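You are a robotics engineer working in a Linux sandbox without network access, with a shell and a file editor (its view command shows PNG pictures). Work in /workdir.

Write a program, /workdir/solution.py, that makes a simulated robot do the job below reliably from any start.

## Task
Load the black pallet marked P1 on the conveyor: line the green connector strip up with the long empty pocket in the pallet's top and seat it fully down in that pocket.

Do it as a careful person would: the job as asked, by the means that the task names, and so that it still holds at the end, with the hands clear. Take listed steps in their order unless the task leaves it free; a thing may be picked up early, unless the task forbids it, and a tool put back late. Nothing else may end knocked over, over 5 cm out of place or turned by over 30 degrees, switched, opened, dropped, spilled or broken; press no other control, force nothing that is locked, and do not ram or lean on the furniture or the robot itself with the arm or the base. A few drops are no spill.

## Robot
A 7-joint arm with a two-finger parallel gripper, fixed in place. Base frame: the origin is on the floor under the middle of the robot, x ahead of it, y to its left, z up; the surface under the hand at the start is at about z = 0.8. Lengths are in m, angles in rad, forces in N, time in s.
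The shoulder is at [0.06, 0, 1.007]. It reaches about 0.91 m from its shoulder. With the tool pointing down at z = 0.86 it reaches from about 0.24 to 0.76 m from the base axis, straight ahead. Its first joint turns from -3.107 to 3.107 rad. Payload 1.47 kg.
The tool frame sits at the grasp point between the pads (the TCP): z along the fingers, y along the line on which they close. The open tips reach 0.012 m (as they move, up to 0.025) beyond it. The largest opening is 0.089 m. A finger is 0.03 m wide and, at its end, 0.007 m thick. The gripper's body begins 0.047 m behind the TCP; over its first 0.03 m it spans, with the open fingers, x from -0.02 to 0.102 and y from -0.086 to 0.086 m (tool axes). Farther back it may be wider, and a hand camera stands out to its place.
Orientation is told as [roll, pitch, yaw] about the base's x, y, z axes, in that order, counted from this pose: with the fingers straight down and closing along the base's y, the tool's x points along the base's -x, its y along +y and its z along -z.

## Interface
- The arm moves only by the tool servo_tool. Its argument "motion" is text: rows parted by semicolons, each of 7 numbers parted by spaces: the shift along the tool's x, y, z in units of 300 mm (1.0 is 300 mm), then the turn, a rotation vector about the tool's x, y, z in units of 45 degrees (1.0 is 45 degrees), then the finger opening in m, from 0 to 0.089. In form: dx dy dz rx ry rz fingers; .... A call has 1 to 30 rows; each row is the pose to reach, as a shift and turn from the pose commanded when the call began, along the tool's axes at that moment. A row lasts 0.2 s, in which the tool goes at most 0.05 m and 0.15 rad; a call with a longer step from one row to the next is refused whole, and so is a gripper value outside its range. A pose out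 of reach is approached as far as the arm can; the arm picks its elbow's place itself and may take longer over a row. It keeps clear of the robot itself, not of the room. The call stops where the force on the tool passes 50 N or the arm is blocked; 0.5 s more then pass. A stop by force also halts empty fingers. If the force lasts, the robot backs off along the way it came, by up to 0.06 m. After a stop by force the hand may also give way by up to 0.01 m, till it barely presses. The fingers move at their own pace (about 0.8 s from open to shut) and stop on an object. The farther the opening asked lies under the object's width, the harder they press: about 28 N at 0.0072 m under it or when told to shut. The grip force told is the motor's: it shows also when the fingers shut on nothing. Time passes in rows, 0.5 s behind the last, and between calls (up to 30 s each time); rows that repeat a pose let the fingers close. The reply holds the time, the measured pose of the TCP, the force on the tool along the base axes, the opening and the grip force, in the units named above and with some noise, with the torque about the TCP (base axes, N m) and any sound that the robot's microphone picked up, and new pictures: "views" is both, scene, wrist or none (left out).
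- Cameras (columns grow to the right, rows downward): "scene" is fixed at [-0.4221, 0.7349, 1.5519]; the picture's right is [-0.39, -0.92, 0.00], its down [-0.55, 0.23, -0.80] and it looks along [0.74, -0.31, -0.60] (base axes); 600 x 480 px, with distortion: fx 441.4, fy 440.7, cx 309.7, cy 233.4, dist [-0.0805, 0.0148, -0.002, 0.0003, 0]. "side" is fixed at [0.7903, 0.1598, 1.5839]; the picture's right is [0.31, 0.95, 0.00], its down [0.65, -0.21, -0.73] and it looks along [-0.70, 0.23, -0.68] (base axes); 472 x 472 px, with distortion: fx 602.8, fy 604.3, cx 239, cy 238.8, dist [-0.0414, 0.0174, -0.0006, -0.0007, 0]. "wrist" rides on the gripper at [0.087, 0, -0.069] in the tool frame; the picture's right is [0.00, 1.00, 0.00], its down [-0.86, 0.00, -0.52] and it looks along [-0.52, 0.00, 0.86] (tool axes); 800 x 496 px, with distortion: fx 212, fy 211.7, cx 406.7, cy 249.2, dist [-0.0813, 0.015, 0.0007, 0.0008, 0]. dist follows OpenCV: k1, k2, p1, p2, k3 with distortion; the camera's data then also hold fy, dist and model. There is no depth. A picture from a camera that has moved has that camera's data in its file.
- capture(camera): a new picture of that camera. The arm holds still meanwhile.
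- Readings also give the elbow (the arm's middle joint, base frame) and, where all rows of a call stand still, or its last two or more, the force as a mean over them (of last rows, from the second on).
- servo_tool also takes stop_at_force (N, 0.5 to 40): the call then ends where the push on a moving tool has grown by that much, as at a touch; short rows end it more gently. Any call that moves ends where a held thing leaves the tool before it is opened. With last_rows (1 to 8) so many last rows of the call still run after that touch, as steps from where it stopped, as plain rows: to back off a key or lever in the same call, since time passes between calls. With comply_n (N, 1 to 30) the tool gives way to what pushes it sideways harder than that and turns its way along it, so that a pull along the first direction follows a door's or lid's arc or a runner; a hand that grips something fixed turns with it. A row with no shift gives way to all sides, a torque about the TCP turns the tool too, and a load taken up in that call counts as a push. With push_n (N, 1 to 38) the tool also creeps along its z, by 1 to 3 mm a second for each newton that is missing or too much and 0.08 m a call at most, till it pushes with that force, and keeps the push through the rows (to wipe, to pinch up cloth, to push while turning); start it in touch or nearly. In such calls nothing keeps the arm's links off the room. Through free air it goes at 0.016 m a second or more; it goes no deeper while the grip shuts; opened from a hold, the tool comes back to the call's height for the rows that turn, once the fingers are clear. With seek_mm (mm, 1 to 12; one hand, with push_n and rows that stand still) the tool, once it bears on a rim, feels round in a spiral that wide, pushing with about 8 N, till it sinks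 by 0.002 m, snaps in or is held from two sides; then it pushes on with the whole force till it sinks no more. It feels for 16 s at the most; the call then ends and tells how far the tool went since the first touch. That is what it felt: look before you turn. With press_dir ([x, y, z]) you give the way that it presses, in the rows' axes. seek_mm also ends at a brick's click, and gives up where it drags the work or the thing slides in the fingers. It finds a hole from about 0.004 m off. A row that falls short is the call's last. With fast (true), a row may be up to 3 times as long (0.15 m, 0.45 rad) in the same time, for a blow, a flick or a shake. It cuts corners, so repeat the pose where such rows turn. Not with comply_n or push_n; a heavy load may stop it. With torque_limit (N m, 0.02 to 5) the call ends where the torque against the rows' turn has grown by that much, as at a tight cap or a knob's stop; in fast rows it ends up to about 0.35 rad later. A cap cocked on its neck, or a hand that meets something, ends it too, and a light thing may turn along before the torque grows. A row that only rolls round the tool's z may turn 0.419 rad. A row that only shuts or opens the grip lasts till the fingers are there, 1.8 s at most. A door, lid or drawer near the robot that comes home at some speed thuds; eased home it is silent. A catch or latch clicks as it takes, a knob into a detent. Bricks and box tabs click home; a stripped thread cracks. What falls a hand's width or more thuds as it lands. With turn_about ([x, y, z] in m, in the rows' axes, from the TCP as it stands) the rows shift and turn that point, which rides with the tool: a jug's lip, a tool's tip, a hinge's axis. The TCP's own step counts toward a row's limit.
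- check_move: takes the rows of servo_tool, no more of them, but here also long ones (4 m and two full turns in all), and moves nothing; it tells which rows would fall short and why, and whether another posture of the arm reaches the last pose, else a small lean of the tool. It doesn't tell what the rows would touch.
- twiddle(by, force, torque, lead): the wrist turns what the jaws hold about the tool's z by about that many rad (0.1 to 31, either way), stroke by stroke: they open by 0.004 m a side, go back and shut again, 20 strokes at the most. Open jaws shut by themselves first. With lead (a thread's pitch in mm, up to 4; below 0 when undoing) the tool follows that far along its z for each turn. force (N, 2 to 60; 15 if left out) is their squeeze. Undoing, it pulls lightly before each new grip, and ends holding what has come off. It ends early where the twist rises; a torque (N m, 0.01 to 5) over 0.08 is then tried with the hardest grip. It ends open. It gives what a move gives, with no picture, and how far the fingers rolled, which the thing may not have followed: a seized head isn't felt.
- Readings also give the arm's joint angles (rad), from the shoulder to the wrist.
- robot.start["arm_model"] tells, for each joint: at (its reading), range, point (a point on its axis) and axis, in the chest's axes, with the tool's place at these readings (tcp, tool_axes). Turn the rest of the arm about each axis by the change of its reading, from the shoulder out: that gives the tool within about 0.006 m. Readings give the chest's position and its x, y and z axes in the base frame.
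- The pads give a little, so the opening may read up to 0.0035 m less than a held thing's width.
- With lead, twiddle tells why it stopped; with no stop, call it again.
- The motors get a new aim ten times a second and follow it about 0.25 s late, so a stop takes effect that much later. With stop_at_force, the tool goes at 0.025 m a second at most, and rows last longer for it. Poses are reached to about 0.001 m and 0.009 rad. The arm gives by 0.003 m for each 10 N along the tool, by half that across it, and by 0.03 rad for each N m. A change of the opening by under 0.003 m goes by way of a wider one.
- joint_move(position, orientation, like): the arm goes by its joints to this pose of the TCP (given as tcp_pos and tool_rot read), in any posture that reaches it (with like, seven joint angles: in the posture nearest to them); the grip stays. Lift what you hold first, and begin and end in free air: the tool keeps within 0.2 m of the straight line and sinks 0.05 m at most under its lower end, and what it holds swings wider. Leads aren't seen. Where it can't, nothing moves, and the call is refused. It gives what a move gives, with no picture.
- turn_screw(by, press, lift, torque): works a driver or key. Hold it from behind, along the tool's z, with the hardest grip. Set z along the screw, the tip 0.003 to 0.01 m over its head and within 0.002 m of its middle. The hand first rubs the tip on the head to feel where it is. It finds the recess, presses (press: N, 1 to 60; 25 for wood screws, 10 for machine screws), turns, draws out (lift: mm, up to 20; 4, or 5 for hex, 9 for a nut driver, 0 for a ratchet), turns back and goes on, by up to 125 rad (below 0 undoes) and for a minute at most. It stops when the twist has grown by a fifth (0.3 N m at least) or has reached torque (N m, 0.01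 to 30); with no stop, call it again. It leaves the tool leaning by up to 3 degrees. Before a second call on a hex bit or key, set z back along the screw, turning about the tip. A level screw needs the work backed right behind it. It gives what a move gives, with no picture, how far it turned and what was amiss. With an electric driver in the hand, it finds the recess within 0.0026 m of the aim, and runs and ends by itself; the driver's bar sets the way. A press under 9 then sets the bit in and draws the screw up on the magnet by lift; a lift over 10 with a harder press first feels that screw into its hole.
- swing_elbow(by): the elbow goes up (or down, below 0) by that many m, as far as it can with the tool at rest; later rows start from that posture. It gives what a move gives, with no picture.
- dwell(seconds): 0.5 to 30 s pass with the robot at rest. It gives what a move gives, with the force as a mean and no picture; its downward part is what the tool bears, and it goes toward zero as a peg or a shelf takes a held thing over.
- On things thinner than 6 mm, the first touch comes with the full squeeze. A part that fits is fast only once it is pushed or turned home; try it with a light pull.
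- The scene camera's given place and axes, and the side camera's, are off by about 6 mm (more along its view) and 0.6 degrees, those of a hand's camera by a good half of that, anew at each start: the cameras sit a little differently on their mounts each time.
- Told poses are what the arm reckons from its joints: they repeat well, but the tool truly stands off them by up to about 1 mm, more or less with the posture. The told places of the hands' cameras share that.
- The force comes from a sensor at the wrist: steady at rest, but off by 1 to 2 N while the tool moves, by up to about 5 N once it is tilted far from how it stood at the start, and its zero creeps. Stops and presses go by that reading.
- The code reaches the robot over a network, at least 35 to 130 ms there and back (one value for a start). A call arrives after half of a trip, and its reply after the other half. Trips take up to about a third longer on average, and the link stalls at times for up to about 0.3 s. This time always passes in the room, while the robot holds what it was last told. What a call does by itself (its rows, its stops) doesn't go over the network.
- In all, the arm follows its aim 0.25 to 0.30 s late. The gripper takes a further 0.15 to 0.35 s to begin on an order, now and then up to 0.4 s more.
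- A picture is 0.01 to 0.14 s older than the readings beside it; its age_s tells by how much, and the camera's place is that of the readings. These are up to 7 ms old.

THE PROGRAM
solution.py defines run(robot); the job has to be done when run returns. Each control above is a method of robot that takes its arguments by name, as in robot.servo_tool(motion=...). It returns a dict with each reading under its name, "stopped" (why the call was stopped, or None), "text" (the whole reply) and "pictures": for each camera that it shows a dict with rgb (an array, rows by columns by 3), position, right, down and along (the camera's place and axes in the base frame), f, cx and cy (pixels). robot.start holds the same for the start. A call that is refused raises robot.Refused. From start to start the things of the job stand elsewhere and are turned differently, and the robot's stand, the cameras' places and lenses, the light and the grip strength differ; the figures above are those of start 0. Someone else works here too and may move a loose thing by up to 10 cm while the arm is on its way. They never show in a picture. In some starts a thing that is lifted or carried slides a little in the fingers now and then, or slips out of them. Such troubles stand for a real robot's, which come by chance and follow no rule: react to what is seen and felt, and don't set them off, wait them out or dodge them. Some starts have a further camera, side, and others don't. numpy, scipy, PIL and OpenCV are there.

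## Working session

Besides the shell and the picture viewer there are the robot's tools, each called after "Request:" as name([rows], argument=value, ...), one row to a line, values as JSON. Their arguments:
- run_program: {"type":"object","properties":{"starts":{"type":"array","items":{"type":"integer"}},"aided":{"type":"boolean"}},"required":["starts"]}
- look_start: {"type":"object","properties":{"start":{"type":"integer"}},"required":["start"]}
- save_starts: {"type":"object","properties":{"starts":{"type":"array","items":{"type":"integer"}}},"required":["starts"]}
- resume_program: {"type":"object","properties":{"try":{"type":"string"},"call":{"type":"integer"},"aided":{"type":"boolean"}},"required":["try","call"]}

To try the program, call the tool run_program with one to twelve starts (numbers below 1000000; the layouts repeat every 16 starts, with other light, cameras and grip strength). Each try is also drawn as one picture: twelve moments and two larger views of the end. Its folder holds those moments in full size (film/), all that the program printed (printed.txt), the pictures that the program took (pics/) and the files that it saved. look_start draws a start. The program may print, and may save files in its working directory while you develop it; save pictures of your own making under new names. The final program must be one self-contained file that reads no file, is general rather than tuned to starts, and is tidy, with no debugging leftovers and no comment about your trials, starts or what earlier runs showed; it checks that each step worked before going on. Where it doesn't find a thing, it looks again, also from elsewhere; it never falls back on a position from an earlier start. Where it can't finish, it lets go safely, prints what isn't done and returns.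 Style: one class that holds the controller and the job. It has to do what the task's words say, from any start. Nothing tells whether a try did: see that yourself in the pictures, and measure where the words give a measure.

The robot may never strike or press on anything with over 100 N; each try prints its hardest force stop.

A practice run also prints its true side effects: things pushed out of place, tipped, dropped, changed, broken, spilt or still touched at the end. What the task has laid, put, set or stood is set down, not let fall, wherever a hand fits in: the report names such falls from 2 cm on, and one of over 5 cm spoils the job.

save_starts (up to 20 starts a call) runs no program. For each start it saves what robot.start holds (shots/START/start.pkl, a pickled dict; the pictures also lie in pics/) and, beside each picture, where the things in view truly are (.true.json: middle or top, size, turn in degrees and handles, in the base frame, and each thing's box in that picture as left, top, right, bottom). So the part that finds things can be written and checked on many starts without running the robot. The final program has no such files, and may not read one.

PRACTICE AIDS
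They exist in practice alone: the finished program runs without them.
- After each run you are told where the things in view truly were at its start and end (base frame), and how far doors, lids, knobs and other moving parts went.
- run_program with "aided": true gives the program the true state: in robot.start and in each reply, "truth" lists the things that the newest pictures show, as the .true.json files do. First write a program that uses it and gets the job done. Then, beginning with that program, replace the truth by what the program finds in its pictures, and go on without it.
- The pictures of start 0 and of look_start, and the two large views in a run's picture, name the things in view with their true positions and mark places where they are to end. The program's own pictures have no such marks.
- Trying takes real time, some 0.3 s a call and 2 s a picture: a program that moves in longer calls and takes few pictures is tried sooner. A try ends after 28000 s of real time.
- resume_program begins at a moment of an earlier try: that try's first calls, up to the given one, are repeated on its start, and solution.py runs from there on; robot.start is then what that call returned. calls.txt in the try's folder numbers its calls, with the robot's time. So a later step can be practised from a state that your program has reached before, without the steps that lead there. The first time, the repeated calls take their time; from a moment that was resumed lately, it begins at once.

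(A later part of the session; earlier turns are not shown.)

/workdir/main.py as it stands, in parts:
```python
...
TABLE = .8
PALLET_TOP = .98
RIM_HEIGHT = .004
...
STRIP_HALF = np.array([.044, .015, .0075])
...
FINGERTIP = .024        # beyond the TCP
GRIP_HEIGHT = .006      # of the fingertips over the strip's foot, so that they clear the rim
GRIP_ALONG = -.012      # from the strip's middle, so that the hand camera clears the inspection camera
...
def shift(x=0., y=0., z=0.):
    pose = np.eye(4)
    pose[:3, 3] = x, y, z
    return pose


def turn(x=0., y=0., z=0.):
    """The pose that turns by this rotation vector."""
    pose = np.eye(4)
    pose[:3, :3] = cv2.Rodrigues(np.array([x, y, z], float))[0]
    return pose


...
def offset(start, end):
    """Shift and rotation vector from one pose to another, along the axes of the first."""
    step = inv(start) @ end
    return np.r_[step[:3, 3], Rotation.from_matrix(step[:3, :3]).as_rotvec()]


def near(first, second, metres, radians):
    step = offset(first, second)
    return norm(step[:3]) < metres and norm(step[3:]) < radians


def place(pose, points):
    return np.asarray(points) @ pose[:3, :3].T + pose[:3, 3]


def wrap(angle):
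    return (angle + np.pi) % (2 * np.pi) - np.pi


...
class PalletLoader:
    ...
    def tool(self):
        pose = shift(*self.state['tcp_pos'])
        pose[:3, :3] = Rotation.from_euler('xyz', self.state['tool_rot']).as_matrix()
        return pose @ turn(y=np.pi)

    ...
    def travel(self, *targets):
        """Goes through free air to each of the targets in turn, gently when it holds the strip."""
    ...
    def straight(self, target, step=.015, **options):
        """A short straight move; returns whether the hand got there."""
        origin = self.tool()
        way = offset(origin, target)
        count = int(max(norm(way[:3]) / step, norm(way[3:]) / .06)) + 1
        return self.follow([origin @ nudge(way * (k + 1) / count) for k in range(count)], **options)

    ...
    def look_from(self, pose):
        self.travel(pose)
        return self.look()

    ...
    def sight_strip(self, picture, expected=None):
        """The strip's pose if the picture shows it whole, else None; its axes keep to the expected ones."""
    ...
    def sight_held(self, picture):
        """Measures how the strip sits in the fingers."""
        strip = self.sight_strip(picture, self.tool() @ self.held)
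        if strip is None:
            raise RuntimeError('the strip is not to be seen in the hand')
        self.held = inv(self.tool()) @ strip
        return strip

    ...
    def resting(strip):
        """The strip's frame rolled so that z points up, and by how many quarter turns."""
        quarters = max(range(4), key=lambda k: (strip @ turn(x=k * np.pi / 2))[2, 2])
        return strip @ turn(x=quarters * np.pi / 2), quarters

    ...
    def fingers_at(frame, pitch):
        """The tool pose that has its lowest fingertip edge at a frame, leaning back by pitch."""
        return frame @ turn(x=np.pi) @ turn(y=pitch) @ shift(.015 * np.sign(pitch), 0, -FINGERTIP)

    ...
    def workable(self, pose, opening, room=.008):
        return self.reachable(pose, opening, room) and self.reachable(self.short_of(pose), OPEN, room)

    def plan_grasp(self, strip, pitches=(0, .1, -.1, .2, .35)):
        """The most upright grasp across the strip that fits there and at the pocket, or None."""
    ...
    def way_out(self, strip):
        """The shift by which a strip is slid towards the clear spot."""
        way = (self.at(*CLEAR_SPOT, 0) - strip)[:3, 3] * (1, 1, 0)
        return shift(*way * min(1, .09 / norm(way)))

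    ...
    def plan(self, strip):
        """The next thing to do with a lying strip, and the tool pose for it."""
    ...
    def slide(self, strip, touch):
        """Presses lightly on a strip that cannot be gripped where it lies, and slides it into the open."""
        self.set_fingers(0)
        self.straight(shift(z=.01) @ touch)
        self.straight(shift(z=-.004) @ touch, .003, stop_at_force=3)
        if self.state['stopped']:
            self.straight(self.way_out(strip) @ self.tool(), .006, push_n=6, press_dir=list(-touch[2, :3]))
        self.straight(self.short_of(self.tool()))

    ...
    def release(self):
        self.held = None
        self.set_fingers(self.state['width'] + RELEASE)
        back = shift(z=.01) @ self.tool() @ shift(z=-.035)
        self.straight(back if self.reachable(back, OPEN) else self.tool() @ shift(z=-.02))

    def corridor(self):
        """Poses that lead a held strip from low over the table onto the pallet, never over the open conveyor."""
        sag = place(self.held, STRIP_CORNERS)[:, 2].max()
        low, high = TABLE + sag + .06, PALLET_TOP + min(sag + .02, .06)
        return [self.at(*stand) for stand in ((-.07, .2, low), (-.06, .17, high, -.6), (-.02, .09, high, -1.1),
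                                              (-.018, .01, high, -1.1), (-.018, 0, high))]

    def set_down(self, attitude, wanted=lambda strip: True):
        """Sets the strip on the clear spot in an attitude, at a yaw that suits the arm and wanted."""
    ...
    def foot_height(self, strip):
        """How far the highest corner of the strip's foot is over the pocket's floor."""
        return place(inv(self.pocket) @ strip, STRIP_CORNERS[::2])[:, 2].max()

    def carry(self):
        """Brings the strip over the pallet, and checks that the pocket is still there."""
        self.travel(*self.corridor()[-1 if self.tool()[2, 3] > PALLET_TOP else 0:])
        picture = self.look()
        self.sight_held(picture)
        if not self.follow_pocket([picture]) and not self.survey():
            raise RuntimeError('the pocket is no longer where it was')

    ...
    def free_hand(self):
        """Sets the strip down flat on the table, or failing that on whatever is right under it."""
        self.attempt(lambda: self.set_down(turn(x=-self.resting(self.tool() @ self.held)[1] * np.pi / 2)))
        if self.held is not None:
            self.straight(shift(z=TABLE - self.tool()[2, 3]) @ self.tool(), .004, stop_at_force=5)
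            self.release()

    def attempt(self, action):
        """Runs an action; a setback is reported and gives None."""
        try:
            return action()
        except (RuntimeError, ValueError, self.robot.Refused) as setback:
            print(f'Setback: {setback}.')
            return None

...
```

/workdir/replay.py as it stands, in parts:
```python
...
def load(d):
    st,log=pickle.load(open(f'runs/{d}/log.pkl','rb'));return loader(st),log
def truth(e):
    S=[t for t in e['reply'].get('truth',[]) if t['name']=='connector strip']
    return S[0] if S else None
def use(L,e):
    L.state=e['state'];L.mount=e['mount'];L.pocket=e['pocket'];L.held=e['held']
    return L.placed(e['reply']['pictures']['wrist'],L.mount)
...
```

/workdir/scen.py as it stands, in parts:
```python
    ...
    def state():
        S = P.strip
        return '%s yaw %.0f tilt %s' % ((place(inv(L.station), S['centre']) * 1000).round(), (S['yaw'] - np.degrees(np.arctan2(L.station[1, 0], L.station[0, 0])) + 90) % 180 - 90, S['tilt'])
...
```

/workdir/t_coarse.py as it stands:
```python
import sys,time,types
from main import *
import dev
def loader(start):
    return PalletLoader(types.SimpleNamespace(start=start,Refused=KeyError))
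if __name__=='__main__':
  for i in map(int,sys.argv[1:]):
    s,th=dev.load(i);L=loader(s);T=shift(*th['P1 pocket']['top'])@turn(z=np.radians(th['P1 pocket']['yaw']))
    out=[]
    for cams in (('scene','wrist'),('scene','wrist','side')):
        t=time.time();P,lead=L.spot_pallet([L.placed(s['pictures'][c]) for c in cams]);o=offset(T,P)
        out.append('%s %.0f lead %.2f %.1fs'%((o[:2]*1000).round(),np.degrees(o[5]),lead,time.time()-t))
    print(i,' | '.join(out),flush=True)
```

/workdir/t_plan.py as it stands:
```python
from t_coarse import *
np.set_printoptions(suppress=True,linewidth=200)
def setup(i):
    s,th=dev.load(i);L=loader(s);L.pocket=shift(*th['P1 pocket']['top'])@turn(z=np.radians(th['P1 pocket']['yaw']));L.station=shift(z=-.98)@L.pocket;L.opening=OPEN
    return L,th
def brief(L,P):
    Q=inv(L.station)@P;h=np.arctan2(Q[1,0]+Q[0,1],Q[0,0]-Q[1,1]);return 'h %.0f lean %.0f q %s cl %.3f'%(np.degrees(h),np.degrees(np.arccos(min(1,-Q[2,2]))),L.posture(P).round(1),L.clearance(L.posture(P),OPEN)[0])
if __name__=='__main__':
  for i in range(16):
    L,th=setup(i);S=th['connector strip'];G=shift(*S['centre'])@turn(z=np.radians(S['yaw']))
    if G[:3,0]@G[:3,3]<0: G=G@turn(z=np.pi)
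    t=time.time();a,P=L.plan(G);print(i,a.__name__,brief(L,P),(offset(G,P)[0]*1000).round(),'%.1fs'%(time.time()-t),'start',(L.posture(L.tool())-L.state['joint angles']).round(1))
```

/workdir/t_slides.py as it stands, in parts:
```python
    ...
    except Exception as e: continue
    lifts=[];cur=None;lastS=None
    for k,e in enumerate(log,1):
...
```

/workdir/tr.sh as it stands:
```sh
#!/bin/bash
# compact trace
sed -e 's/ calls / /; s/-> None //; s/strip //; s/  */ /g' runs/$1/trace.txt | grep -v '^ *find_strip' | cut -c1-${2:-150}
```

```bash
cd /workdir && sed -i "s/^    lifts=\[\];cur=None;lastS=None/    if not isinstance(log[0],dict): continue\n    lifts=[];cur=None;lastS=None/" t_slides.py && python t_slides.py | cut -c1-420
```

```text
007_start32 1 g26 
007_start33 2 g27 [(0, ['slide[2, 1, 1] t0>0 carry', 'slide[0, 0, -1] t1>1 insert']), (1, ['slide[1, 0, 0] t0>9 carry', 'slide[0, -1, 1] t9>1 insert'])]
007_start34 2 g28 [(0, ['OUT carry 5.9s'])]
007_start47 1 g28 [(0, ['slide[-1, 1, -1] t0>0 '])]
008_start35 1 g22 [(0, ['slide[0, 0, -2] t0>0 insert', 'slide[0, 0, 2] t0>0 insert'])]
008_start36 1 g27 [(0, ['slide[0, -1, -1] t0>0 '])]
008_start37 1 g28 
008_start38 2 g28 [(0, ['slide[1, -3, 0] t0>0 ', 'OUT carry 5.3s']), (1, ['slide[-1, -1, 0] t0>0 ', 'OUT carry 7.4s'])]
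008_start39 2 g28 [(0, ['slide[0, -1, 56] t0>17 ', 'OUT carry 2.6s'])]
008_start40 2 g22 [(0, ['slide[1, 0, 3] t0>0 carry']), (1, ['slide[0, 0, 2] t0>0 carry'])]
008_start41 1 g28 
008_start42 1 g28 [(0, ['slide[0, 0, 0] t0>6 carry', 'slide[1, 0, 0] t6>0 insert'])]
008_start43 1 g28 
008_start44 1 g28 
008_start45 1 g28 
008_start47 4 g28 [(0, ['slide[0, 1, 3] t0>1 ', 'OUT carry 4.0s']), (3, ['slide[0, 1, 3] t180>180 insert'])]
009_start48 8 g28 [(2, ['slide[-9, 0, 7] t180>180 '])]
009_start50 10 g25 [(0, ['OUT fetch 1.6s']), (1, ['slide[13, -1, -59] t180>180 ', 'OUT travel 10.5s']), (4, ['slide[0, -1, 1] t180>180 ']), (7, ['slide[-3, 2, 2] t180>177 ', 'OUT set_down 8.9s']), (8, ['slide[0, 1, 0] t0>0 ', 'OUT carry 6.2s'])]
009_start51 0  
009_start61 13 g28 [(0, ['slide[0, 1, 5] t0>1 ', 'OUT travel 5.8s']), (1, ['slide[0, 1, 4] t0>1 ', 'OUT carry 5.8s']), (2, ['slide[0, 0, 5] t0>1 ']), (3, ['slide[-3, 2, 7] t0>9 ', 'OUT travel 12.0s']), (4, ['slide[-1, 0, 9] t0>2 carry', 'OUT set_down 10.5s']), (5, ['slide[-1, 2, 3] t0>1 ', 'OUT set_down 9.4s']), (7, ['slide[-1, 1, 4] t0>5 ']), (8, ['slide[0, 2, 0] t0>0 ']), (10, ['OUT set_down 5.6s']), (12, ['slide[0
010_start48 12 g28 [(5, ['slide[1, 1, 0] t0>0 ']), (9, ['slide[0, 2, 0] t0>0 ', 'slide[-2, 0, 1] t0>1 carry']), (11, ['slide[1, 1, 0] t6>1 carry'])]
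010_start49 10 g28 [(1, ['slide[0, 0, 0] t3>13 carry']), (3, ['slide[-1, 1, -1] t0>0 ']), (4, ['slide[1, 0, -1] t6>1 carry']), (8, ['slide[0, 0, 0] t0>13 carry']), (9, ['slide[0, 0, 0] t9>1 insert'])]
010_start50 9 g25 [(0, ['slide[1, 1, 4] t0>0 ', 'OUT carry 5.0s']), (1, ['slide[0, 0, 5] t0>0 ', 'OUT carry 5.2s']), (2, ['slide[1, -1, 3] t0>0 carry', 'slide[0, 0, -2] t0>0 insert']), (3, ['OUT set_down 14.7s']), (4, ['slide[1, -1, 0] t0>0 ', 'slide[1, -1, 5] t0>1 carry']), (5, ['slide[-1, 0, -1] t0>0 ']), (6, ['slide[0, -1, -1] t0>0 ', 'slide[0, 0, 2] t0>0 carry']), (7, ['slide[1, -2, 3] t0>3 carry']), (8, ['slide[
010_start51 7 g28 [(1, ['slide[0, 0, 0] t3>13 carry']), (3, ['slide[0, 0, 0] t0>13 carry']), (5, ['slide[0, -2, 1] t0>0 '])]
010_start52 10 g26 [(1, ['OUT carry 5.2s']), (2, ['slide[0, 0, 0] t15>0 carry']), (3, ['slide[0, 0, 0] t0>12 carry']), (4, ['slide[0, 2, 0] t3>3 ', 'slide[0, 0, 0] t3>13 carry']), (5, ['slide[0, 0, 5] t0>1 carry', 'OUT set_down 13.6s']), (6, ['OUT carry 5.4s']), (7, ['slide[2, -1, 11] t0>17 ', 'OUT carry 6.6s']), (8, ['OUT carry 3.4s']), (9, ['OUT carry 5.6s'])]
010_start55 8 g24 [(1, ['slide[-1, -1, 0] t9>13 carry', 'slide[0, 0, 1] t13>1 insert']), (2, ['slide[0, 1, -1] t0>13 carry']), (3, ['slide[0, 0, 0] t3>7 carry', 'slide[0, 0, 1] t7>1 insert']), (5, ['slide[0, -1, 0] t6>1 carry']), (6, ['slide[0, 0, -1] t0>13 carry']), (7, ['slide[0, 0, 0] t12>1 insert'])]
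010_start57 13 g28 [(0, ['OUT travel 3.6s']), (1, ['slide[0, 2, 1] t0>1 ', 'OUT carry 6.8s']), (4, ['slide[0, -1, 0] t6>1 carry']), (5, ['slide[0, 1, 0] t0>12 carry']), (6, ['slide[-1, 0, 0] t9>13 carry']), (8, ['slide[0, 0, 0] t0>12 carry']), (9, ['slide[0, 1, -1] t0>0 ', 'slide[0, -1, 0] t0>13 carry']), (10, ['OUT carry 3.6s']), (11, ['OUT carry 6.6s']), (12, ['slide[0, 0, 0] t0>8 carry', 'slide[0, 0, 0] t8>1 inser
010_start63 16 g28 [(1, ['slide[1, 1, -1] t180>180 ']), (3, ['slide[-1, 0, 4] t0>0 carry']), (4, ['OUT set_down 9.9s']), (6, ['slide[0, -2, 1] t0>3 ']), (8, ['slide[-7, 0, 3] t0>9 ']), (9, ['slide[1, 0, 2] t180>178 ']), (11, ['OUT carry 8.5s']), (13, ['slide[0, 0, 0] t0>13 carry']), (14, ['slide[0, 0, -1] t3>13 carry', 'OUT set_down 11.0s']), (15, ['slide[0, 0, 2] t0>0 carry'])]
011_start65 1 g28 
011_start66 2 g28 [(0, ['OUT carry 5.4s']), (1, ['slide[0, 0, 2] t0>3 carry'])]
011_start67 1 g26 [(0, ['slide[0, 0, 2] t0>3 carry'])]
011_start70 2 g28 [(0, ['slide[1, 1, 3] t0>1 ', 'OUT carry 3.8s']), (1, ['slide[-1, 0, 5] t0>4 ', 'slide[0, 1, 2] t4>8 carry', 'slide[0, 0, 1] t8>1 insert'])]
011_start74 1 g28 [(0, ['slide[0, 2, 0] t0>2 ', 'slide[1, -1, 1] t2>7 carry', 'slide[-1, 0, 1] t7>3 insert'])]
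011_start75 2 g28 [(0, ['OUT fetch 1.4s']), (1, ['slide[0, -1, 3] t0>4 carry', 'slide[-1, 1, -1] t1>0 insert', 'slide[0, -1, 1] t0>0 insert'])]
011_start77 1 g28 [(0, ['slide[-1, 0, 1] t0>6 carry', 'slide[0, 0, 0] t6>0 insert'])]
011_start79 1 g28 
015_start209 8 g28 [(0, ['OUT travel 3.8s']), (1, ['slide[-1, 0, 60] t0>2 ', 'OUT carry 2.9s']), (2, ['slide[0, 0, 7] t0>8 carry', 'slide[0, 1, 2] t8>4 insert', 'OUT set_down 20.7s']), (5, ['slide[-2, -1, 12] t0>12 ', 'slide[0, 1, 0] t13>2 insert']), (7, ['slide[0, -1, -1] t6>0 insert'])]
015_start210 3 g28 [(1, ['slide[0, -1, -1] t0>0 '])]
015_start211 8 g28 [(1, ['OUT carry 5.5s']), (2, ['slide[0, 1, 48] t0>1 ', 'OUT carry 2.8s']), (3, ['OUT fetch 1.4s']), (4, ['slide[0, 0, 6] t90>90 ', 'OUT set_down 12.8s']), (5, ['slide[-1, 1, 10] t0>9 ']), (6, ['OUT fetch 1.4s']), (7, ['OUT fetch 1.4s'])]
015_start214 8 g27 [(1, ['slide[1, 1, -1] t180>180 ']), (2, ['slide[-16, 0, 17] t180>180 ']), (3, ['slide[0, 0, 2] t0>0 insert']), (7, ['slide[0, 0, 0] t3>7 carry', 'slide[0, 1, 1] t7>1 insert'])]
015_start215 10 g24 [(1, ['slide[-1, -2, -1] t0>0 ', 'slide[1, 1, 1] t0>0 carry', 'slide[-1, 0, -1] t0>0 insert']), (5, ['slide[1, -1, -1] t180>180 ']), (6, ['slide[-17, 1, 18] t180>180 ']), (9, ['slide[0, 0, 0] t0>6 carry', 'slide[0, 0, 1] t6>2 insert'])]
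015_start218 6 g28 [(1, ['slide[0, -1, 2] t3>3 ', 'slide[0, 0, 2] t3>4 carry', 'slide[-1, 0, 1] t4>0 insert']), (3, ['slide[0, -1, 0] t0>7 carry', 'slide[-1, 0, 0] t7>1 insert']), (4, ['slide[-1, -2, 0] t0>0 '])]
015_start221 6 g28 [(0, ['slide[0, 0, 0] t0>5 carry']), (1, ['slide[1, 0, 1] t6>1 insert'])]
015_start223 6 g28 [(0, ['slide[0, -2, 0] t0>0 ']), (1, ['slide[0, 0, 0] t0>6 carry', 'slide[0, -1, 0] t6>1 insert']), (3, ['slide[0, 1, 0] t6>0 insert'])]
206
```

```bash
cd /workdir && cat > t_under.py <<'EOF'
import os;os.environ['OMP_NUM_THREADS']=os.environ['OPENBLAS_NUM_THREADS']='1'
from t_plan import *
import multiprocessing as mp
def one(i):
    L,th=setup(i);out=[]
    for side in (0,1):
      for u in (-.09,-.03,.03):
        row=[]
        for yaw in (0,.7,1.57,-.7):
            best='  -'
            for v in np.arange(.14,.019,-.01):
                G=L.station@shift(u,v,.8+STRIP_HALF[2-side])@turn(z=yaw)@turn(x=side*np.pi/2)
                try: L.plan(G);best='%3.0f'%(v*1e3)
                except RuntimeError: break
            row.append(best)
        out.append(' '.join(row))
    return '%2d '%i+' | '.join(out)
with mp.Pool(2) as p:
    for r in p.imap(one,[int(a) for a in sys.argv[1:]]): print(r,flush=True)
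EOF
time python t_under.py 0 2 3 6 7 13; ls runs/015_start210/film | tail -3; python - <<'EOF'
import cv2,glob,numpy as np
fs=sorted(glob.glob('runs/015_start210/pics/*_wrist.png'))
a=cv2.imread(fs[-1]);b=cv2.imread(sorted(glob.glob('runs/015_start210/film/*'))[-1]);b=cv2.resize(b,None,fx=496/b.shape[0],fy=496/b.shape[0])
cv2.imwrite('pics/m.png',np.hstack([a,b]))
EOF
```

```text
 0  60  40  30  60 |  60  40  30  40 |  60  60  50  50 |  80  60  50  80 |  80  60  50  60 |  80  70  60  70
 2  80  50  50  70 |  60  40  30  60 |  60  70  60  70 |  80  70  60  70 |  80  60  50  60 |  80  90  70  80
 3  80  60  50  60 |  80  60  50  50 |  80  60  50  70 |  90  70  60  70 |  90  70  60  70 |  90  70  60  70
 6  80  60  50  60 |  80  60  50  50 |  80  60  50  50 |  90  70  60  70 |  90  70  60  70 |  90  70  60  70
 7  60  40  30  40 |  60  40  30  50 |  60  60  50  50 |  80  60  50  60 |  80  60  50  70 |  90  70  60  70
13  70  50  60  60 |  60  40  30  50 |  60  60  50  50 |  80  60  70  80 |  80  60  50  70 |  80  70  60  70
09_132s.png
10_149s.png
11_163s.png
real	6m36.808s
user	13m4.745s
sys	0m0.119s
```

View /workdir/pics/m.png

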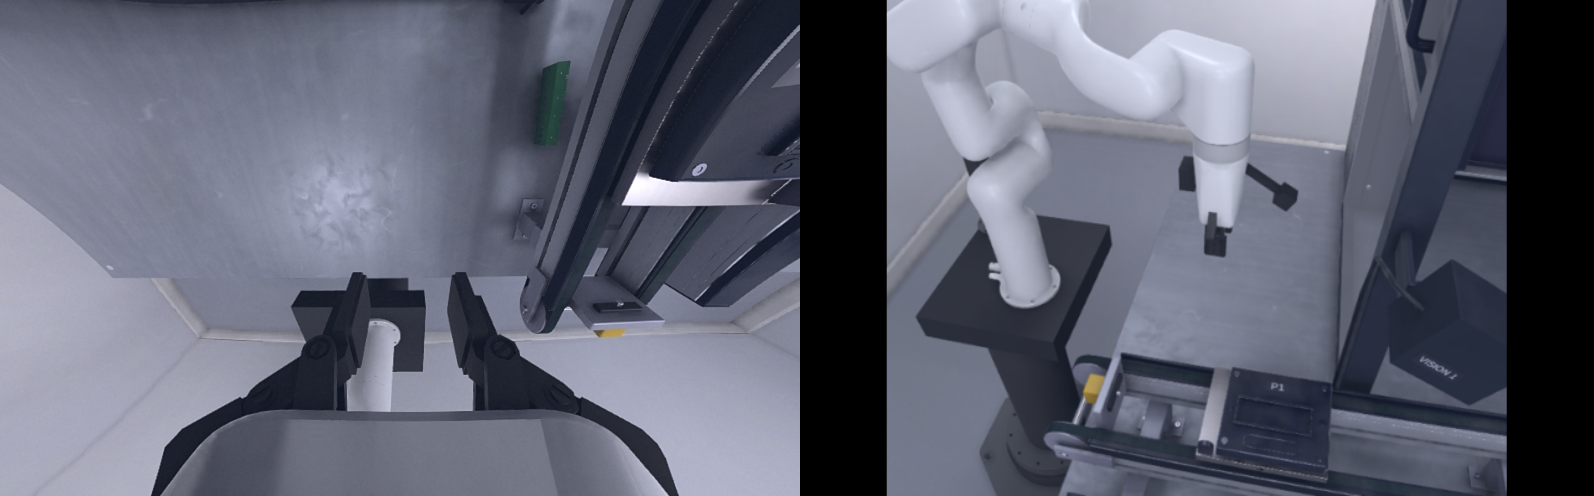

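```bash
cd /workdir && cmp main.py solution.py && echo same && grep -n "GRIP_HEIGHT\|seatable\|def carry\|def free_hand\|range(40)" main.py && sed -n '/def plan_grasp/,/def fetch/p' main.py
```

```text
same
25:GRIP_HEIGHT = .006      # of the fingertips over the strip's foot, so that they clear the rim
738:        height = .003 if quarters % 2 else GRIP_HEIGHT - STRIP_HALF[2]
744:            if self.workable(grasp, OPEN) and (quarters or self.seatable(inv(grasp) @ strip, .012)):
858:    def seatable(self, held, room):
865:    def carry(self):
876:            if not self.seatable(self.held, .007):
937:    def free_hand(self):
957:        done = any(self.attempt(self.step if self.held is None else self.free_hand) for _ in range(40))
    def plan_grasp(self, strip, pitches=(0, .1, -.1, .2, .35)):
        """The most upright grasp across the strip that fits there and at the pocket, or None."""
        rest, quarters = self.resting(strip)
        height = .003 if quarters % 2 else GRIP_HEIGHT - STRIP_HALF[2]
        alongs = GRIP_ALONG + np.array([0, -.008, .008, .016, .024] + [-.018] * int(strip[2, 3] > PALLET_TOP))
        choices = product(pitches, alongs, (0, np.pi))
        for pitch, along, flip in sorted(choices, key=lambda c: abs(c[0]) + 10 * abs(c[1] - GRIP_ALONG)):
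            edge = along - .015 * np.sign(pitch) * np.cos(pitch)
            grasp = self.fingers_at(rest @ turn(z=flip) @ shift(edge, 0, height), pitch)
            if self.workable(grasp, OPEN) and (quarters or self.seatable(inv(grasp) @ strip, .012)):
                return grasp
        return None

    def way_out(self, strip):
        """The shift by which a strip is slid towards the clear spot."""
        way = (self.at(*CLEAR_SPOT, 0) - strip)[:3, 3] * (1, 1, 0)
        return shift(*way * min(1, .09 / norm(way)))

    def plan_slide(self, strip):
        """A pose of the shut fingertips on top of the strip from which they can slide it out, or None."""
        rest, quarters = self.resting(strip)
        top = STRIP_HALF[1 if quarters % 2 else 2]
        choices = product((0, .3, .6, .9, 1.2), (0, .018, -.018, .035, -.035), np.radians(np.arange(0, 360, 30)))
        for pitch, along, heading in sorted(choices, key=lambda c: c[0] + 20 * abs(c[1]) + .1 * abs(wrap(c[2]))):
            touch = self.fingers_at(rest @ shift(along, 0, top) @ turn(z=heading), pitch)
            if self.workable(touch, 0) and self.workable(self.way_out(strip) @ touch, 0):
                return touch
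        return None

    def plan(self, strip):
        """The next thing to do with a lying strip, and the tool pose for it."""
        upside_down = self.resting(strip)[1] == 2
        on_table = strip[2, 3] < TABLE + .03
        grasp = self.plan_grasp(strip, (STEEP,)) if upside_down and on_table else None
        if grasp is None:
            grasp = self.plan_grasp(strip)
        if grasp is not None:
            return self.pick, grasp
        touch = self.plan_slide(strip) if on_table else None
        if touch is None:
            raise RuntimeError('the strip lies where the hand cannot get at it')
        return self.slide, touch

    def fetch(self, strip):
```

```bash
cd /workdir && cp main.py main_v4.py && python - <<'EOF'
s=open('main.py').read()
def rep(a,b):
    global s
    assert s.count(a)==1,a
    s=s.replace(a,b)
rep("GRIP_HEIGHT = .006      # of the fingertips over the strip's foot, so that they clear the rim\n",
    "GRIP_HEIGHT = .0035     # of the fingertips over the strip's foot: as low as the rim allows\n"
    "SHALLOW = .0075         # fingertips higher than this over the foot hold too little for a high lift\n")
rep('''        height = .003 if quarters % 2 else GRIP_HEIGHT - STRIP_HALF[2]
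        alongs = GRIP_ALONG + np.array([0, -.008, .008, .016, .024] + [-.018] * int(strip[2, 3] > PALLET_TOP))
''','''        on_pallet = bool(strip[2, 3] > PALLET_TOP)
        height = .003 if quarters % 2 else (RIM_HEIGHT + .002 if on_pallet else GRIP_HEIGHT) - STRIP_HALF[2]
        alongs = GRIP_ALONG + np.array([0, -.008, .008, .016, .024] + [-.018] * on_pallet)
''')
rep('''        for pitch, along, heading in sorted(choices, key=lambda c: c[0] + 20 * abs(c[1]) + .1 * abs(wrap(c[2]))):
            touch = self.fingers_at(rest @ shift(along, 0, top) @ turn(z=heading), pitch)
            if self.workable(touch, 0) and self.workable(self.way_out(strip) @ touch, 0):
''','''        choices = sorted(choices, key=lambda c: c[0] + 20 * abs(c[1]) + .1 * abs(wrap(c[2])))
        for room, (pitch, along, heading) in product((.008, .002), choices):
            touch = self.fingers_at(rest @ shift(along, 0, top) @ turn(z=heading), pitch)
            if self.workable(touch, 0, room) and self.workable(self.way_out(strip) @ touch, 0, room):
''')
rep('''        self.straight(shift(z=.01) @ touch)
        self.straight(shift(z=-.004) @ touch, .003, stop_at_force=3)
        if self.state['stopped']:
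            self.straight(self.way_out(strip) @ self.tool(), .006, push_n=6, press_dir=list(-touch[2, :3]))
''','''        if self.straight(shift(z=.005) @ touch, .005, stop_at_force=5):
            self.straight(shift(z=-.004) @ touch, .003, stop_at_force=3)
        if self.state['stopped'] and near(self.tool(), touch, .007, .05):
            self.straight(self.way_out(strip) @ self.tool(), .006, push_n=6, press_dir=list(-touch[2, :3]))
''')
rep('''        """Brings the strip over the pallet, and checks that the pocket is still there."""
        self.travel(*self.corridor()[-1 if self.tool()[2, 3] > PALLET_TOP else 0:])
''','''        """Brings the strip over the pallet if it is still well in the grip, and checks the pocket's place."""
        if self.tool()[2, 3] > PALLET_TOP:
            self.travel(self.corridor()[-1])
        else:
            self.sight_held(self.look_from(self.corridor()[0]))
            tips = place(inv(self.held), [(x, 0, FINGERTIP) for x in (-.015, .015)])
            if tips[:, 2].min() + STRIP_HALF[2] > SHALLOW:
                raise RuntimeError('the strip has slid down in the fingers')
            self.travel(*self.corridor()[1:])
''')
a=s.index("    def free_hand(self):");b=s.index("    def attempt(self, action):")
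s=s[:a]+'''    def free_hand(self):
        """Sets the strip down: on the pallet if it is level over it, else on the table, else on what is under it."""
        strip = self.tool() @ self.held
        if norm(offset(self.pocket, strip)[:2]) > .035 or strip[2, 2] < .9:
            self.attempt(lambda: self.set_down(turn(x=-self.resting(strip)[1] * np.pi / 2)))
        if self.held is not None:
            self.straight(shift(z=TABLE - self.tool()[2, 3]) @ self.tool(), .004, stop_at_force=5)
            self.release()

'''+s[b:]
rep("for _ in range(40))","for _ in range(60))")
open('main.py','w').write(s)
EOF
awk 'length>120{print FNR": "length}' main.py
cat > t_onp.py <<'EOF'
import os;os.environ['OMP_NUM_THREADS']=os.environ['OPENBLAS_NUM_THREADS']='1'
from t_plan import *
import multiprocessing as mp
def one(i):
    L,th=setup(i);rows=[];seatable=L.seatable
    for v in (-.025,0,.035):
        row=[]
        for u in (-.04,-.02,0,.02,.04):
            c=''
            for yaw in np.radians(range(-90,90,30)):
                G=L.station@shift(u,v,.9915)@turn(z=yaw);L.seatable=seatable
                if L.plan_grasp(G) is not None: c+='p';continue
                L.seatable=lambda *a:True
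                c+='a' if L.plan_grasp(G) is not None else '.'
            row.append(c)
        rows.append('  v%3.0f '%(v*1e3)+' '.join(row))
    return '%d\n'%i+'\n'.join(rows)
with mp.Pool(2) as p:
    for r in p.imap(one,[int(a) for a in sys.argv[1:]]): print(r,flush=True)
EOF
time python t_onp.py 0 2 3 7 13 6; python t_plan.py | cut -c1-100
```

```text
0
  v-25 pppppp pppppp pppppp pppppp p..p.p
  v  0 pppppp pppppp pppppp pppppp ...p.p
  v 35 pppppp pppppp pppppp pppppp ...p..
2
  v-25 pppppp pppppp pppppp ppppp. ...p..
  v  0 pppppp pppppp pppppp pppppp ...p..
  v 35 pppppp pppppp pppppp pppppp ...p..
3
  v-25 pppppp pppppp pppppp .ppppp ...p.p
  v  0 pppppp pppppp pppppp .ppppp ...p.p
  v 35 pppppp pppppp pppppp .ppppp ...p..
7
  v-25 pppppp pppppp pppppp .ppppp ...p.p
  v  0 pppppp pppppp pppppp .ppppp ...p.p
  v 35 pppppp pppppp pppppp .ppppp ...p..
13
  v-25 pppppp pppppp pppppp pppppp p..p.p
  v  0 pppppp pppppp pppppp pppppp ...p.p
  v 35 pppppp pppppp pppppp pppppp ...p..
6
  v-25 pppppp pppppp pppppp pppppp p..p.p
  v  0 pppppp pppppp pppppp pppppp ...p.p
  v 35 pppppp pppppp pppppp pppppp ...p..
0 pick h 72 lean 0 q [ 1.6  0.8  0.   1.4 -0.   1.  -0.5] cl 0.117 -12.0 0.0s start [ 0. -0. -0.  0.
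1 slide h 35 lean 17 q [ 1.4  1.   0.   1.  -0.   0.9  0.1] cl 0.010 -0.0 0.5s start [-0.4  0.   0.3
2 slide h 140 lean 0 q [ 0.1  0.5  0.   1.8 -0.   0.9 -2.4] cl 0.009 -18.0 0.2s start [-1.9  0.6  0.
3 pick h -58 lean 0 q [ 1.4  0.7  0.   1.5 -0.   1.   1.7] cl 0.084 -12.0 0.0s start [ 0.  0. -0.  0
4 pick h 41 lean 0 q [1.6 0.5 0.  1.8 0.  0.9 0.1] cl 0.145 -12.0 0.0s start [ 0.  0. -0.  0. -0. -0
5 pick h 48 lean 0 q [0.9 0.2 0.  2.2 0.  0.7 0.1] cl 0.118 -12.0 0.0s start [-0. -0.  0.  0.  0.  0
6 pick h 91 lean 0 q [ 1.4  0.7  0.   1.4  0.   1.  -1. ] cl 0.046 -12.0 0.0s start [-0.4  0.   0.3 
7 pick h -50 lean 0 q [ 1.4  0.3  0.   2.1 -0.   0.8  1.5] cl 0.167 -12.0 0.0s start [ 0. -0. -0.  0
8 pick h 97 lean 0 q [ 1.4  0.5  0.   1.8  0.   0.9 -1. ] cl 0.081 -12.0 0.0s start [ 0.1 -0.  -0.  
9 pick h 66 lean 0 q [ 1.3  0.   0.   2.5 -0.   0.6 -0.6] cl 0.079 -12.0 0.0s start [ 0.  0. -0.  0.
10 slide h 93 lean 34 q [ 1.6  1.1  0.   0.8  0.6  0.9 -1.2] cl 0.107 -1.0 0.6s start [-0.5  0.   0.
11 slide h 101 lean 17 q [ 1.6  1.1  0.   0.8  0.3  1.1 -1.1] cl 0.052 6.0 0.4s start [ 0.1 -0.  -0.
12 pick h -24 lean 0 q [ 1.6  0.6  0.   1.7 -0.   0.9  1.2] cl 0.095 -12.0 0.0s start [-0. -0.  0. -
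13 pick h 156 lean 0 q [ 0.7  0.8  0.   1.2 -0.   1.1 -2. ] cl 0.014 -4.0 0.0s start [ 0. -0. -0.  0
14 pick h 83 lean 0 q [ 1.1  0.5  0.   1.7 -0.   0.9 -1.1] cl 0.048 -12.0 0.0s start [ 0. -0. -0.  0
15 pick h 83 lean 0 q [ 1.4  0.2  0.   2.3  0.   0.7 -0.9] cl 0.010 12.0 0.1s start [ 0. -0.  0.  0.
real	0m34.648s
user	1m5.099s
sys	0m0.135s
```

```bash
cd /workdir && sed -i "s/if self.state\['stopped'\] and near(self.tool(), touch, .007, .05):/if self.state['stopped'] and near(self.tool(), touch, .015, .1):/" main.py && cat main.py tracer.py > solution.py
```

```text
(no output)
```

Request:
run_program(starts=[211,61,52,50,96,209,111,106], aided=true)

```text
start 211: the program ran to its end; ended at 81 s after 49 calls; force stops 0; side effects: none; picture: runs/016_start211/film.png
truly, at the start (base frame, m): connector strip middle [0.163, 0.611, 0.807], turned -13.0 degrees; P1 pocket top [0.445, 0.528, 0.98], turned 45.0 degrees
truly, at the end (base frame, m): connector strip middle [0.444, 0.528, 0.987], turned 45.0 degrees; P1 pocket top [0.445, 0.528, 0.98], turned 45.0 degrees; workpiece pallet middle [0.434, 0.527, 0.959], turned 45.0 degrees; press lever middle [0.602, 0.225, 1.114], turned to -0.0 degrees (shut 0.0, open 100.0)
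truly, parts that move: press lever turns from 0 (shut) to 100 (open) degrees: -0 at the start, -0 to -0 on the way, -0 at the end; press ram slides from 0 (shut) to 52 (open) mm: 0 at the start, 0 to 0 on the way, 0 at the end; tester lid turns from 0 (shut) to 100 (open) degrees: -0 at the start, -0 to -0 on the way, -0 at the end; left end switch plunger slides from 0 (shut) to 4 (open) mm: -0 at the start, -0 to -0 on the way, -0 at the end; test button slides from 0 (shut) to 4 (open) mm: -0 at the start, -0 to -0 on the way, -0 at the end
Done: the strip is seated in P1.

start 61: the program ran to its end; ended at 160 s after 126 calls; force stops 0; side effects: none; picture: runs/016_start61/film.png
truly, at the start (base frame, m): connector strip middle [0.571, 0.431, 0.807], turned -24.0 degrees; P1 pocket top [0.538, 0.109, 0.98], turned 0.0 degrees
truly, at the end (base frame, m): connector strip middle [0.539, 0.109, 0.987], turned 180.0 degrees; P1 pocket top [0.538, 0.109, 0.98], turned 0.0 degrees; left end switch plunger middle [0.325, 0.117, 0.954], slid to -0.0 (shut 0.0, open 0.004); workpiece pallet middle [0.53, 0.116, 0.959], turned 0.0 degrees; press lever middle [0.435, -0.216, 1.114], turned to -0.0 degrees (shut 0.0, open 100.0)
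truly, parts that move: press lever turns from 0 (shut) to 100 (open) degrees: -0 at the start, -0 to -0 on the way, -0 at the end; press ram slides from 0 (shut) to 52 (open) mm: 0 at the start, 0 to 0 on the way, 0 at the end; tester lid turns from 0 (shut) to 100 (open) degrees: -0 at the start, -0 to -0 on the way, -0 at the end; left end switch plunger slides from 0 (shut) to 4 (open) mm: -0 at the start, -0 to -0 on the way, -0 at the end; test button slides from 0 (shut) to 4 (open) mm: -0 at the start, -0 to -0 on the way, -0 at the end
Setback: the strip slipped out of the fingers.
Setback: the strip would not go down into the pocket.
Done: the strip is seated in P1.

start 52: the program ran to its end; ended at 92 s after 61 calls; force stops 0; side effects: none; picture: runs/016_start52/film.png
truly, at the start (base frame, m): connector strip middle [0.062, 0.586, 0.807], turned -94.0 degrees; P1 pocket top [0.409, 0.422, 0.98], turned 45.0 degrees; workpiece pallet middle [0.399, 0.421, 0.959], turned 45.0 degrees
truly, at the end (base frame, m): connector strip middle [0.41, 0.422, 0.987], turned -135.0 degrees; P1 pocket top [0.409, 0.422, 0.98], turned 45.0 degrees; left end switch plunger middle [0.253, 0.277, 0.954], slid to -0.0 (shut 0.0, open 0.004); workpiece pallet middle [0.399, 0.421, 0.959], turned 45.0 degrees; press lever middle [0.566, 0.119, 1.114], turned to -0.0 degrees (shut 0.0, open 100.0)
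truly, parts that move: press lever turns from 0 (shut) to 100 (open) degrees: -0 at the start, -0 to -0 on the way, -0 at the end; press ram slides from 0 (shut) to 52 (open) mm: 0 at the start, 0 to 0 on the way, 0 at the end; tester lid turns from 0 (shut) to 100 (open) degrees: -0 at the start, -0 to -0 on the way, -0 at the end; left end switch plunger slides from 0 (shut) to 4 (open) mm: -0 at the start, -0 to -0 on the way, -0 at the end; test button slides from 0 (shut) to 4 (open) mm: -0 at the start, -0 to -0 on the way, -0 at the end
Setback: the strip slipped out of the fingers.
Done: the strip is seated in P1.

start 50: the program ran to its end; ended at 101 s after 58 calls; force stops 0; side effects: none; picture: runs/016_start50/film.png
truly, at the start (base frame, m): connector strip middle [0.629, 0.047, 0.807], turned -100.0 degrees; P1 pocket top [0.588, -0.341, 0.98], turned 0.0 degrees; left end switch plunger middle [0.375, -0.333, 0.954], slid to -0.0 (shut 0.0, open 0.004)
truly, at the end (base frame, m): connector strip middle [0.588, -0.341, 0.987], turned -180.0 degrees; P1 pocket top [0.588, -0.341, 0.98], turned 0.0 degrees; left end switch plunger middle [0.375, -0.333, 0.954], slid to -0.0 (shut 0.0, open 0.004); workpiece pallet middle [0.58, -0.334, 0.959], turned 0.0 degrees; press lever middle [0.485, -0.666, 1.114], turned to -0.0 degrees (shut 0.0, open 100.0)
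truly, parts that move: left end switch plunger slides from 0 (shut) to 4 (open) mm: -0 at the start, -0 to -0 on the way, -0 at the end; press lever turns from 0 (shut) to 100 (open) degrees: -0 at the start, -0 to -0 on the way, -0 at the end; press ram slides from 0 (shut) to 52 (open) mm: 0 at the start, 0 to 0 on the way, 0 at the end; tester lid turns from 0 (shut) to 100 (open) degrees: -0 at the start, -0 to -0 on the way, -0 at the end; test button slides from 0 (shut) to 4 (open) mm: -0 at the start, -0 to -0 on the way, -0 at the end
Done: the strip is seated in P1.

start 96: the program ran to its end; ended at 107 s after 72 calls; force stops 0; side effects: none; picture: runs/016_start96/film.png
truly, at the start (base frame, m): connector strip middle [0.054, 0.659, 0.807], turned -63.0 degrees; P1 pocket top [0.444, 0.386, 0.98], turned 45.0 degrees; workpiece pallet middle [0.434, 0.386, 0.959], turned 45.0 degrees; press lever middle [0.602, 0.084, 1.114], turned to -0.0 degrees (shut 0.0, open 100.0)
truly, at the end (base frame, m): connector strip middle [0.445, 0.387, 0.987], turned -135.0 degrees; P1 pocket top [0.444, 0.386, 0.98], turned 45.0 degrees; left end switch plunger middle [0.289, 0.242, 0.954], slid to -0.0 (shut 0.0, open 0.004); workpiece pallet middle [0.434, 0.386, 0.959], turned 45.0 degrees; press lever middle [0.602, 0.084, 1.114], turned to -0.0 degrees (shut 0.0, open 100.0)
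truly, parts that move: press lever turns from 0 (shut) to 100 (open) degrees: -0 at the start, -0 to -0 on the way, -0 at the end; press ram slides from 0 (shut) to 52 (open) mm: 0 at the start, 0 to 0 on the way, 0 at the end; tester lid turns from 0 (shut) to 100 (open) degrees: -0 at the start, -0 to -0 on the way, -0 at the end; left end switch plunger slides from 0 (shut) to 4 (open) mm: -0 at the start, -0 to -0 on the way, -0 at the end; test button slides from 0 (shut) to 4 (open) mm: -0 at the start, -0 to -0 on the way, -0 at the end
Setback: the strip was not between the fingers.
Setback: the strip has slid down in the fingers.
Setback: the strip slipped out of the fingers.
Done: the strip is seated in P1.

start 209: the program ran to its end; ended at 114 s after 78 calls; force stops 0; side effects: none; picture: runs/016_start209/film.png
truly, at the start (base frame, m): connector strip middle [0.163, 0.752, 0.807], turned -10.0 degrees; P1 pocket top [0.374, 0.528, 0.98], turned 45.0 degrees
truly, at the end (base frame, m): connector strip middle [0.374, 0.528, 0.987], turned -135.0 degrees; P1 pocket top [0.374, 0.528, 0.98], turned 45.0 degrees; left end switch plunger middle [0.218, 0.383, 0.954], slid to -0.0 (shut 0.0, open 0.004); workpiece pallet middle [0.363, 0.528, 0.959], turned 45.0 degrees; press lever middle [0.531, 0.226, 1.114], turned to -0.0 degrees (shut 0.0, open 100.0)
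truly, parts that move: press lever turns from 0 (shut) to 100 (open) degrees: -0 at the start, -0 to -0 on the way, -0 at the end; press ram slides from 0 (shut) to 52 (open) mm: 0 at the start, 0 to 0 on the way, 0 at the end; tester lid turns from 0 (shut) to 100 (open) degrees: -0 at the start, -0 to -0 on the way, -0 at the end; left end switch plunger slides from 0 (shut) to 4 (open) mm: -0 at the start, -0 to -0 on the way, -0 at the end; test button slides from 0 (shut) to 4 (open) mm: -0 at the start, -0 to -0 on the way, -0 at the end
Setback: the strip slipped out of the fingers.
Done: the strip is seated in P1.

start 111: the program ran to its end; ended at 100 s after 65 calls; force stops 0; side effects: none; picture: runs/016_start111/film.png
truly, at the start (base frame, m): connector strip middle [0.164, 0.443, 0.807], turned 128.0 degrees; P1 pocket top [0.445, 0.528, 0.98], turned 45.0 degrees; press lever middle [0.602, 0.225, 1.114], turned to -0.0 degrees (shut 0.0, open 100.0); press ram middle [0.598, 0.173, 0.995], slid to 0.0 (shut 0.0, open 0.052)
truly, at the end (base frame, m): connector strip middle [0.445, 0.528, 0.987], turned 45.0 degrees; P1 pocket top [0.445, 0.528, 0.98], turned 45.0 degrees; left end switch plunger middle [0.289, 0.383, 0.954], slid to -0.0 (shut 0.0, open 0.004); workpiece pallet middle [0.434, 0.527, 0.959], turned 45.0 degrees; press lever middle [0.602, 0.225, 1.114], turned to -0.0 degrees (shut 0.0, open 100.0)
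truly, parts that move: press lever turns from 0 (shut) to 100 (open) degrees: -0 at the start, -0 to -0 on the way, -0 at the end; press ram slides from 0 (shut) to 52 (open) mm: 0 at the start, 0 to 0 on the way, 0 at the end; tester lid turns from 0 (shut) to 100 (open) degrees: -0 at the start, -0 to -0 on the way, -0 at the end; left end switch plunger slides from 0 (shut) to 4 (open) mm: -0 at the start, -0 to -0 on the way, -0 at the end; test button slides from 0 (shut) to 4 (open) mm: -0 at the start, -0 to -0 on the way, -0 at the end
Setback: the strip sits awkwardly in the fingers.
Done: the strip is seated in P1.

start 106: the program ran to its end; ended at 101 s after 59 calls; force stops 0; side effects: none; picture: runs/016_start106/film.png
truly, at the start (base frame, m): connector strip middle [-0.005, 0.795, 0.807], turned 138.0 degrees; P1 pocket top [0.48, 0.422, 0.98], turned 45.0 degrees; press lever middle [0.637, 0.119, 1.114], turned to -0.0 degrees (shut 0.0, open 100.0); left end switch plunger middle [0.324, 0.277, 0.954], slid to -0.0 (shut 0.0, open 0.004); press ram middle [0.633, 0.067, 0.995], slid to 0.0 (shut 0.0, open 0.052); workpiece pallet middle [0.47, 0.421, 0.959], turned 45.0 degrees
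truly, at the end (base frame, m): connector strip middle [0.481, 0.421, 0.987], turned 45.0 degrees; P1 pocket top [0.48, 0.422, 0.98], turned 45.0 degrees; left end switch plunger middle [0.324, 0.277, 0.954], slid to -0.0 (shut 0.0, open 0.004); workpiece pallet middle [0.47, 0.421, 0.959], turned 45.0 degrees; press lever middle [0.637, 0.119, 1.114], turned to -0.0 degrees (shut 0.0, open 100.0)
truly, parts that move: press lever turns from 0 (shut) to 100 (open) degrees: -0 at the start, -0 to -0 on the way, -0 at the end; left end switch plunger slides from 0 (shut) to 4 (open) mm: -0 at the start, -0 to -0 on the way, -0 at the end; press ram slides from 0 (shut) to 52 (open) mm: 0 at the start, 0 to 0 on the way, 0 at the end; tester lid turns from 0 (shut) to 100 (open) degrees: -0 at the start, -0 to -0 on the way, -0 at the end; test button slides from 0 (shut) to 4 (open) mm: -0 at the start, -0 to -0 on the way, -0 at the end
Done: the strip is seated in P1.
```

```bash
cd /workdir && cp main.py solution.py && cat > t_ins.py <<'EOF'
from replay import *
for d in sorted(x.split('/')[1] for p in sys.argv[1:] for x in glob.glob(f'runs/{p}*/log.pkl')):
    L,log=load(d);out=[]
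    for k,e in enumerate(log):
        if e['kind']=='servo_tool' and 'insert' in e['stack'] and 'stop_at_force' in e['kw'] and log[k+1]['kind']=='capture':
            c=log[k+1];pic=use(L,c);S=truth(c);exp=L.tool()@L.held;seen=L.sight_strip(pic,exp)
            tips=place(inv(L.pocket)@L.tool(),[(x,0,FINGERTIP) for x in (-.015,.015)])[:,2]*1e3
            Q=offset(L.pocket@turn(x=np.pi),L.tool())
            out.append('   call %d stop %s exp %.1f seen %s true z %.1f tilt %s tips %s lean %.0f F %s'%(k+1,bool(e['reply']['stopped']),L.foot_height(exp)*1e3,seen is not None and round(L.foot_height(seen)*1e3,1),S['foot_top_z'][0]*1e3-980,S['tilt'],tips.round(1),np.degrees(Q[4]),e['reply']['force']))
    print(d);print('\n'.join(out))
EOF
python t_ins.py 016; ./tr.sh 016_start111 140 | sed -n 2,9p
```

```text
016_start106
   call 46 stop True exp 2.2 seen 1.8 true z 2.0 tilt 0 tips [5.2 5.2] lean 0 F [-0.1, -0.3, 0.7]
016_start111
   call 53 stop True exp 0.3 seen 0.6 true z 0.0 tilt 0 tips [5.3 5.5] lean 0 F [0.4, -0.4, 1.1]
016_start209
   call 66 stop True exp 0.1 seen 0.4 true z 0.0 tilt 0 tips [ 7.7 10.7] lean 6 F [0.3, -0.1, 0.8]
016_start211
   call 37 stop True exp 2.1 seen 2.0 true z 1.0 tilt 1 tips [4.2 4.8] lean 1 F [-0.1, 0.3, 0.7]
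016_start50
   call 46 stop True exp 1.5 seen 2.4 true z 2.0 tilt 1 tips [5.8 7.3] lean 3 F [-0.1, 0.5, 1.2]
016_start52
   call 49 stop True exp -0.2 seen 0.4 true z 0.0 tilt 0 tips [5.8 9.2] lean 7 F [0.0, 0.0, 0.7]
016_start61
   call 49 stop True exp 3.0 seen 2.9 true z 3.0 tilt 1 tips [5.3 5.2] lean -0 F [-0.2, -0.1, 0.5]
   call 55 stop True exp 4.4 seen 4.4 true z 4.0 tilt 0 tips [6.9 6.9] lean 0 F [0.3, -0.2, 0.4]
   call 61 stop True exp 2.8 seen 2.7 true z 3.0 tilt 0 tips [5.1 5.1] lean 0 F [-0.4, -0.3, 0.3]
   call 67 stop True exp 2.6 seen 2.7 true z 3.0 tilt 0 tips [5.3 5.3] lean 0 F [-0.3, -0.2, 0.5]
   call 73 stop True exp 2.7 seen 2.7 true z 3.0 tilt 0 tips [5. 5.] lean 0 F [-0.4, -0.2, 0.6]
   call 79 stop True exp 4.2 seen 4.2 true z 4.0 tilt 0 tips [6.5 6.6] lean 0 F [0.2, 0.1, 0.9]
   call 85 stop True exp 3.6 seen 3.8 true z 4.0 tilt 0 tips [6.1 6.1] lean 0 F [-0.1, -0.3, 0.0]
   call 114 stop True exp 0.2 seen 0.5 true z 0.0 tilt 1 tips [5.9 6.3] lean 1 F [0.0, -0.3, 0.6]
016_start96
   call 60 stop True exp 0.7 seen 1.0 true z 0.0 tilt 1 tips [5.7 5.4] lean -1 F [0.1, 0.0, 0.5]
find_19-21 t 42 -> strip [-0.2591 0.1367 0.807 ] yaw 83.6 tilt 0 q [ 1.3 0.6 0.2 0.9 -0.1 1.6 0.7]
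 pick 24-28 t 54 [-0.2605 0.1366 0.867 ] yaw 83.6 tilt 0 q [ 0.9 0.1 0.5 2.2 -0. 0.9 -0.8]
carry 30-33 t 63 [-0.0293 0.0012 1.007 ] yaw -0.4 tilt 0 q [ 0.8 0.6 0.2 1. -0.1 1.5 0.2]
find_38-38 t 70 -> strip [-0.0286 0.0005 0.991 ] yaw -0.4 tilt 4 q [ 0.8 0.6 0.2 1. -0.1 1.5 0.2]
 pick 41-45 t 77 [-0.0272 0.0005 1.026 ] yaw -0.4 tilt 4 q [ 0.9 0.6 0.2 0.9 -0.1 1.7 0.2]
carry 47-48 t 78 [-0.0052 0. 1.006 ] yaw 0.6 tilt 1 q [ 0.8 0.6 0.2 1. -0.1 1.5 0.2]
insert 49-56 t 88 [0.0011 0.0008 0.987 ] yaw 0.6 tilt 0 q [ 0.9 0.7 0.2 0.9 -0.1 1.6 0.2]
find_58-58 t 90 -> strip [0.0011 0.0008 0.987 ] yaw 0.6 tilt 0 q [ 0.9 0.7 0.2 0.9 -0.1 1.6 0.2]
```

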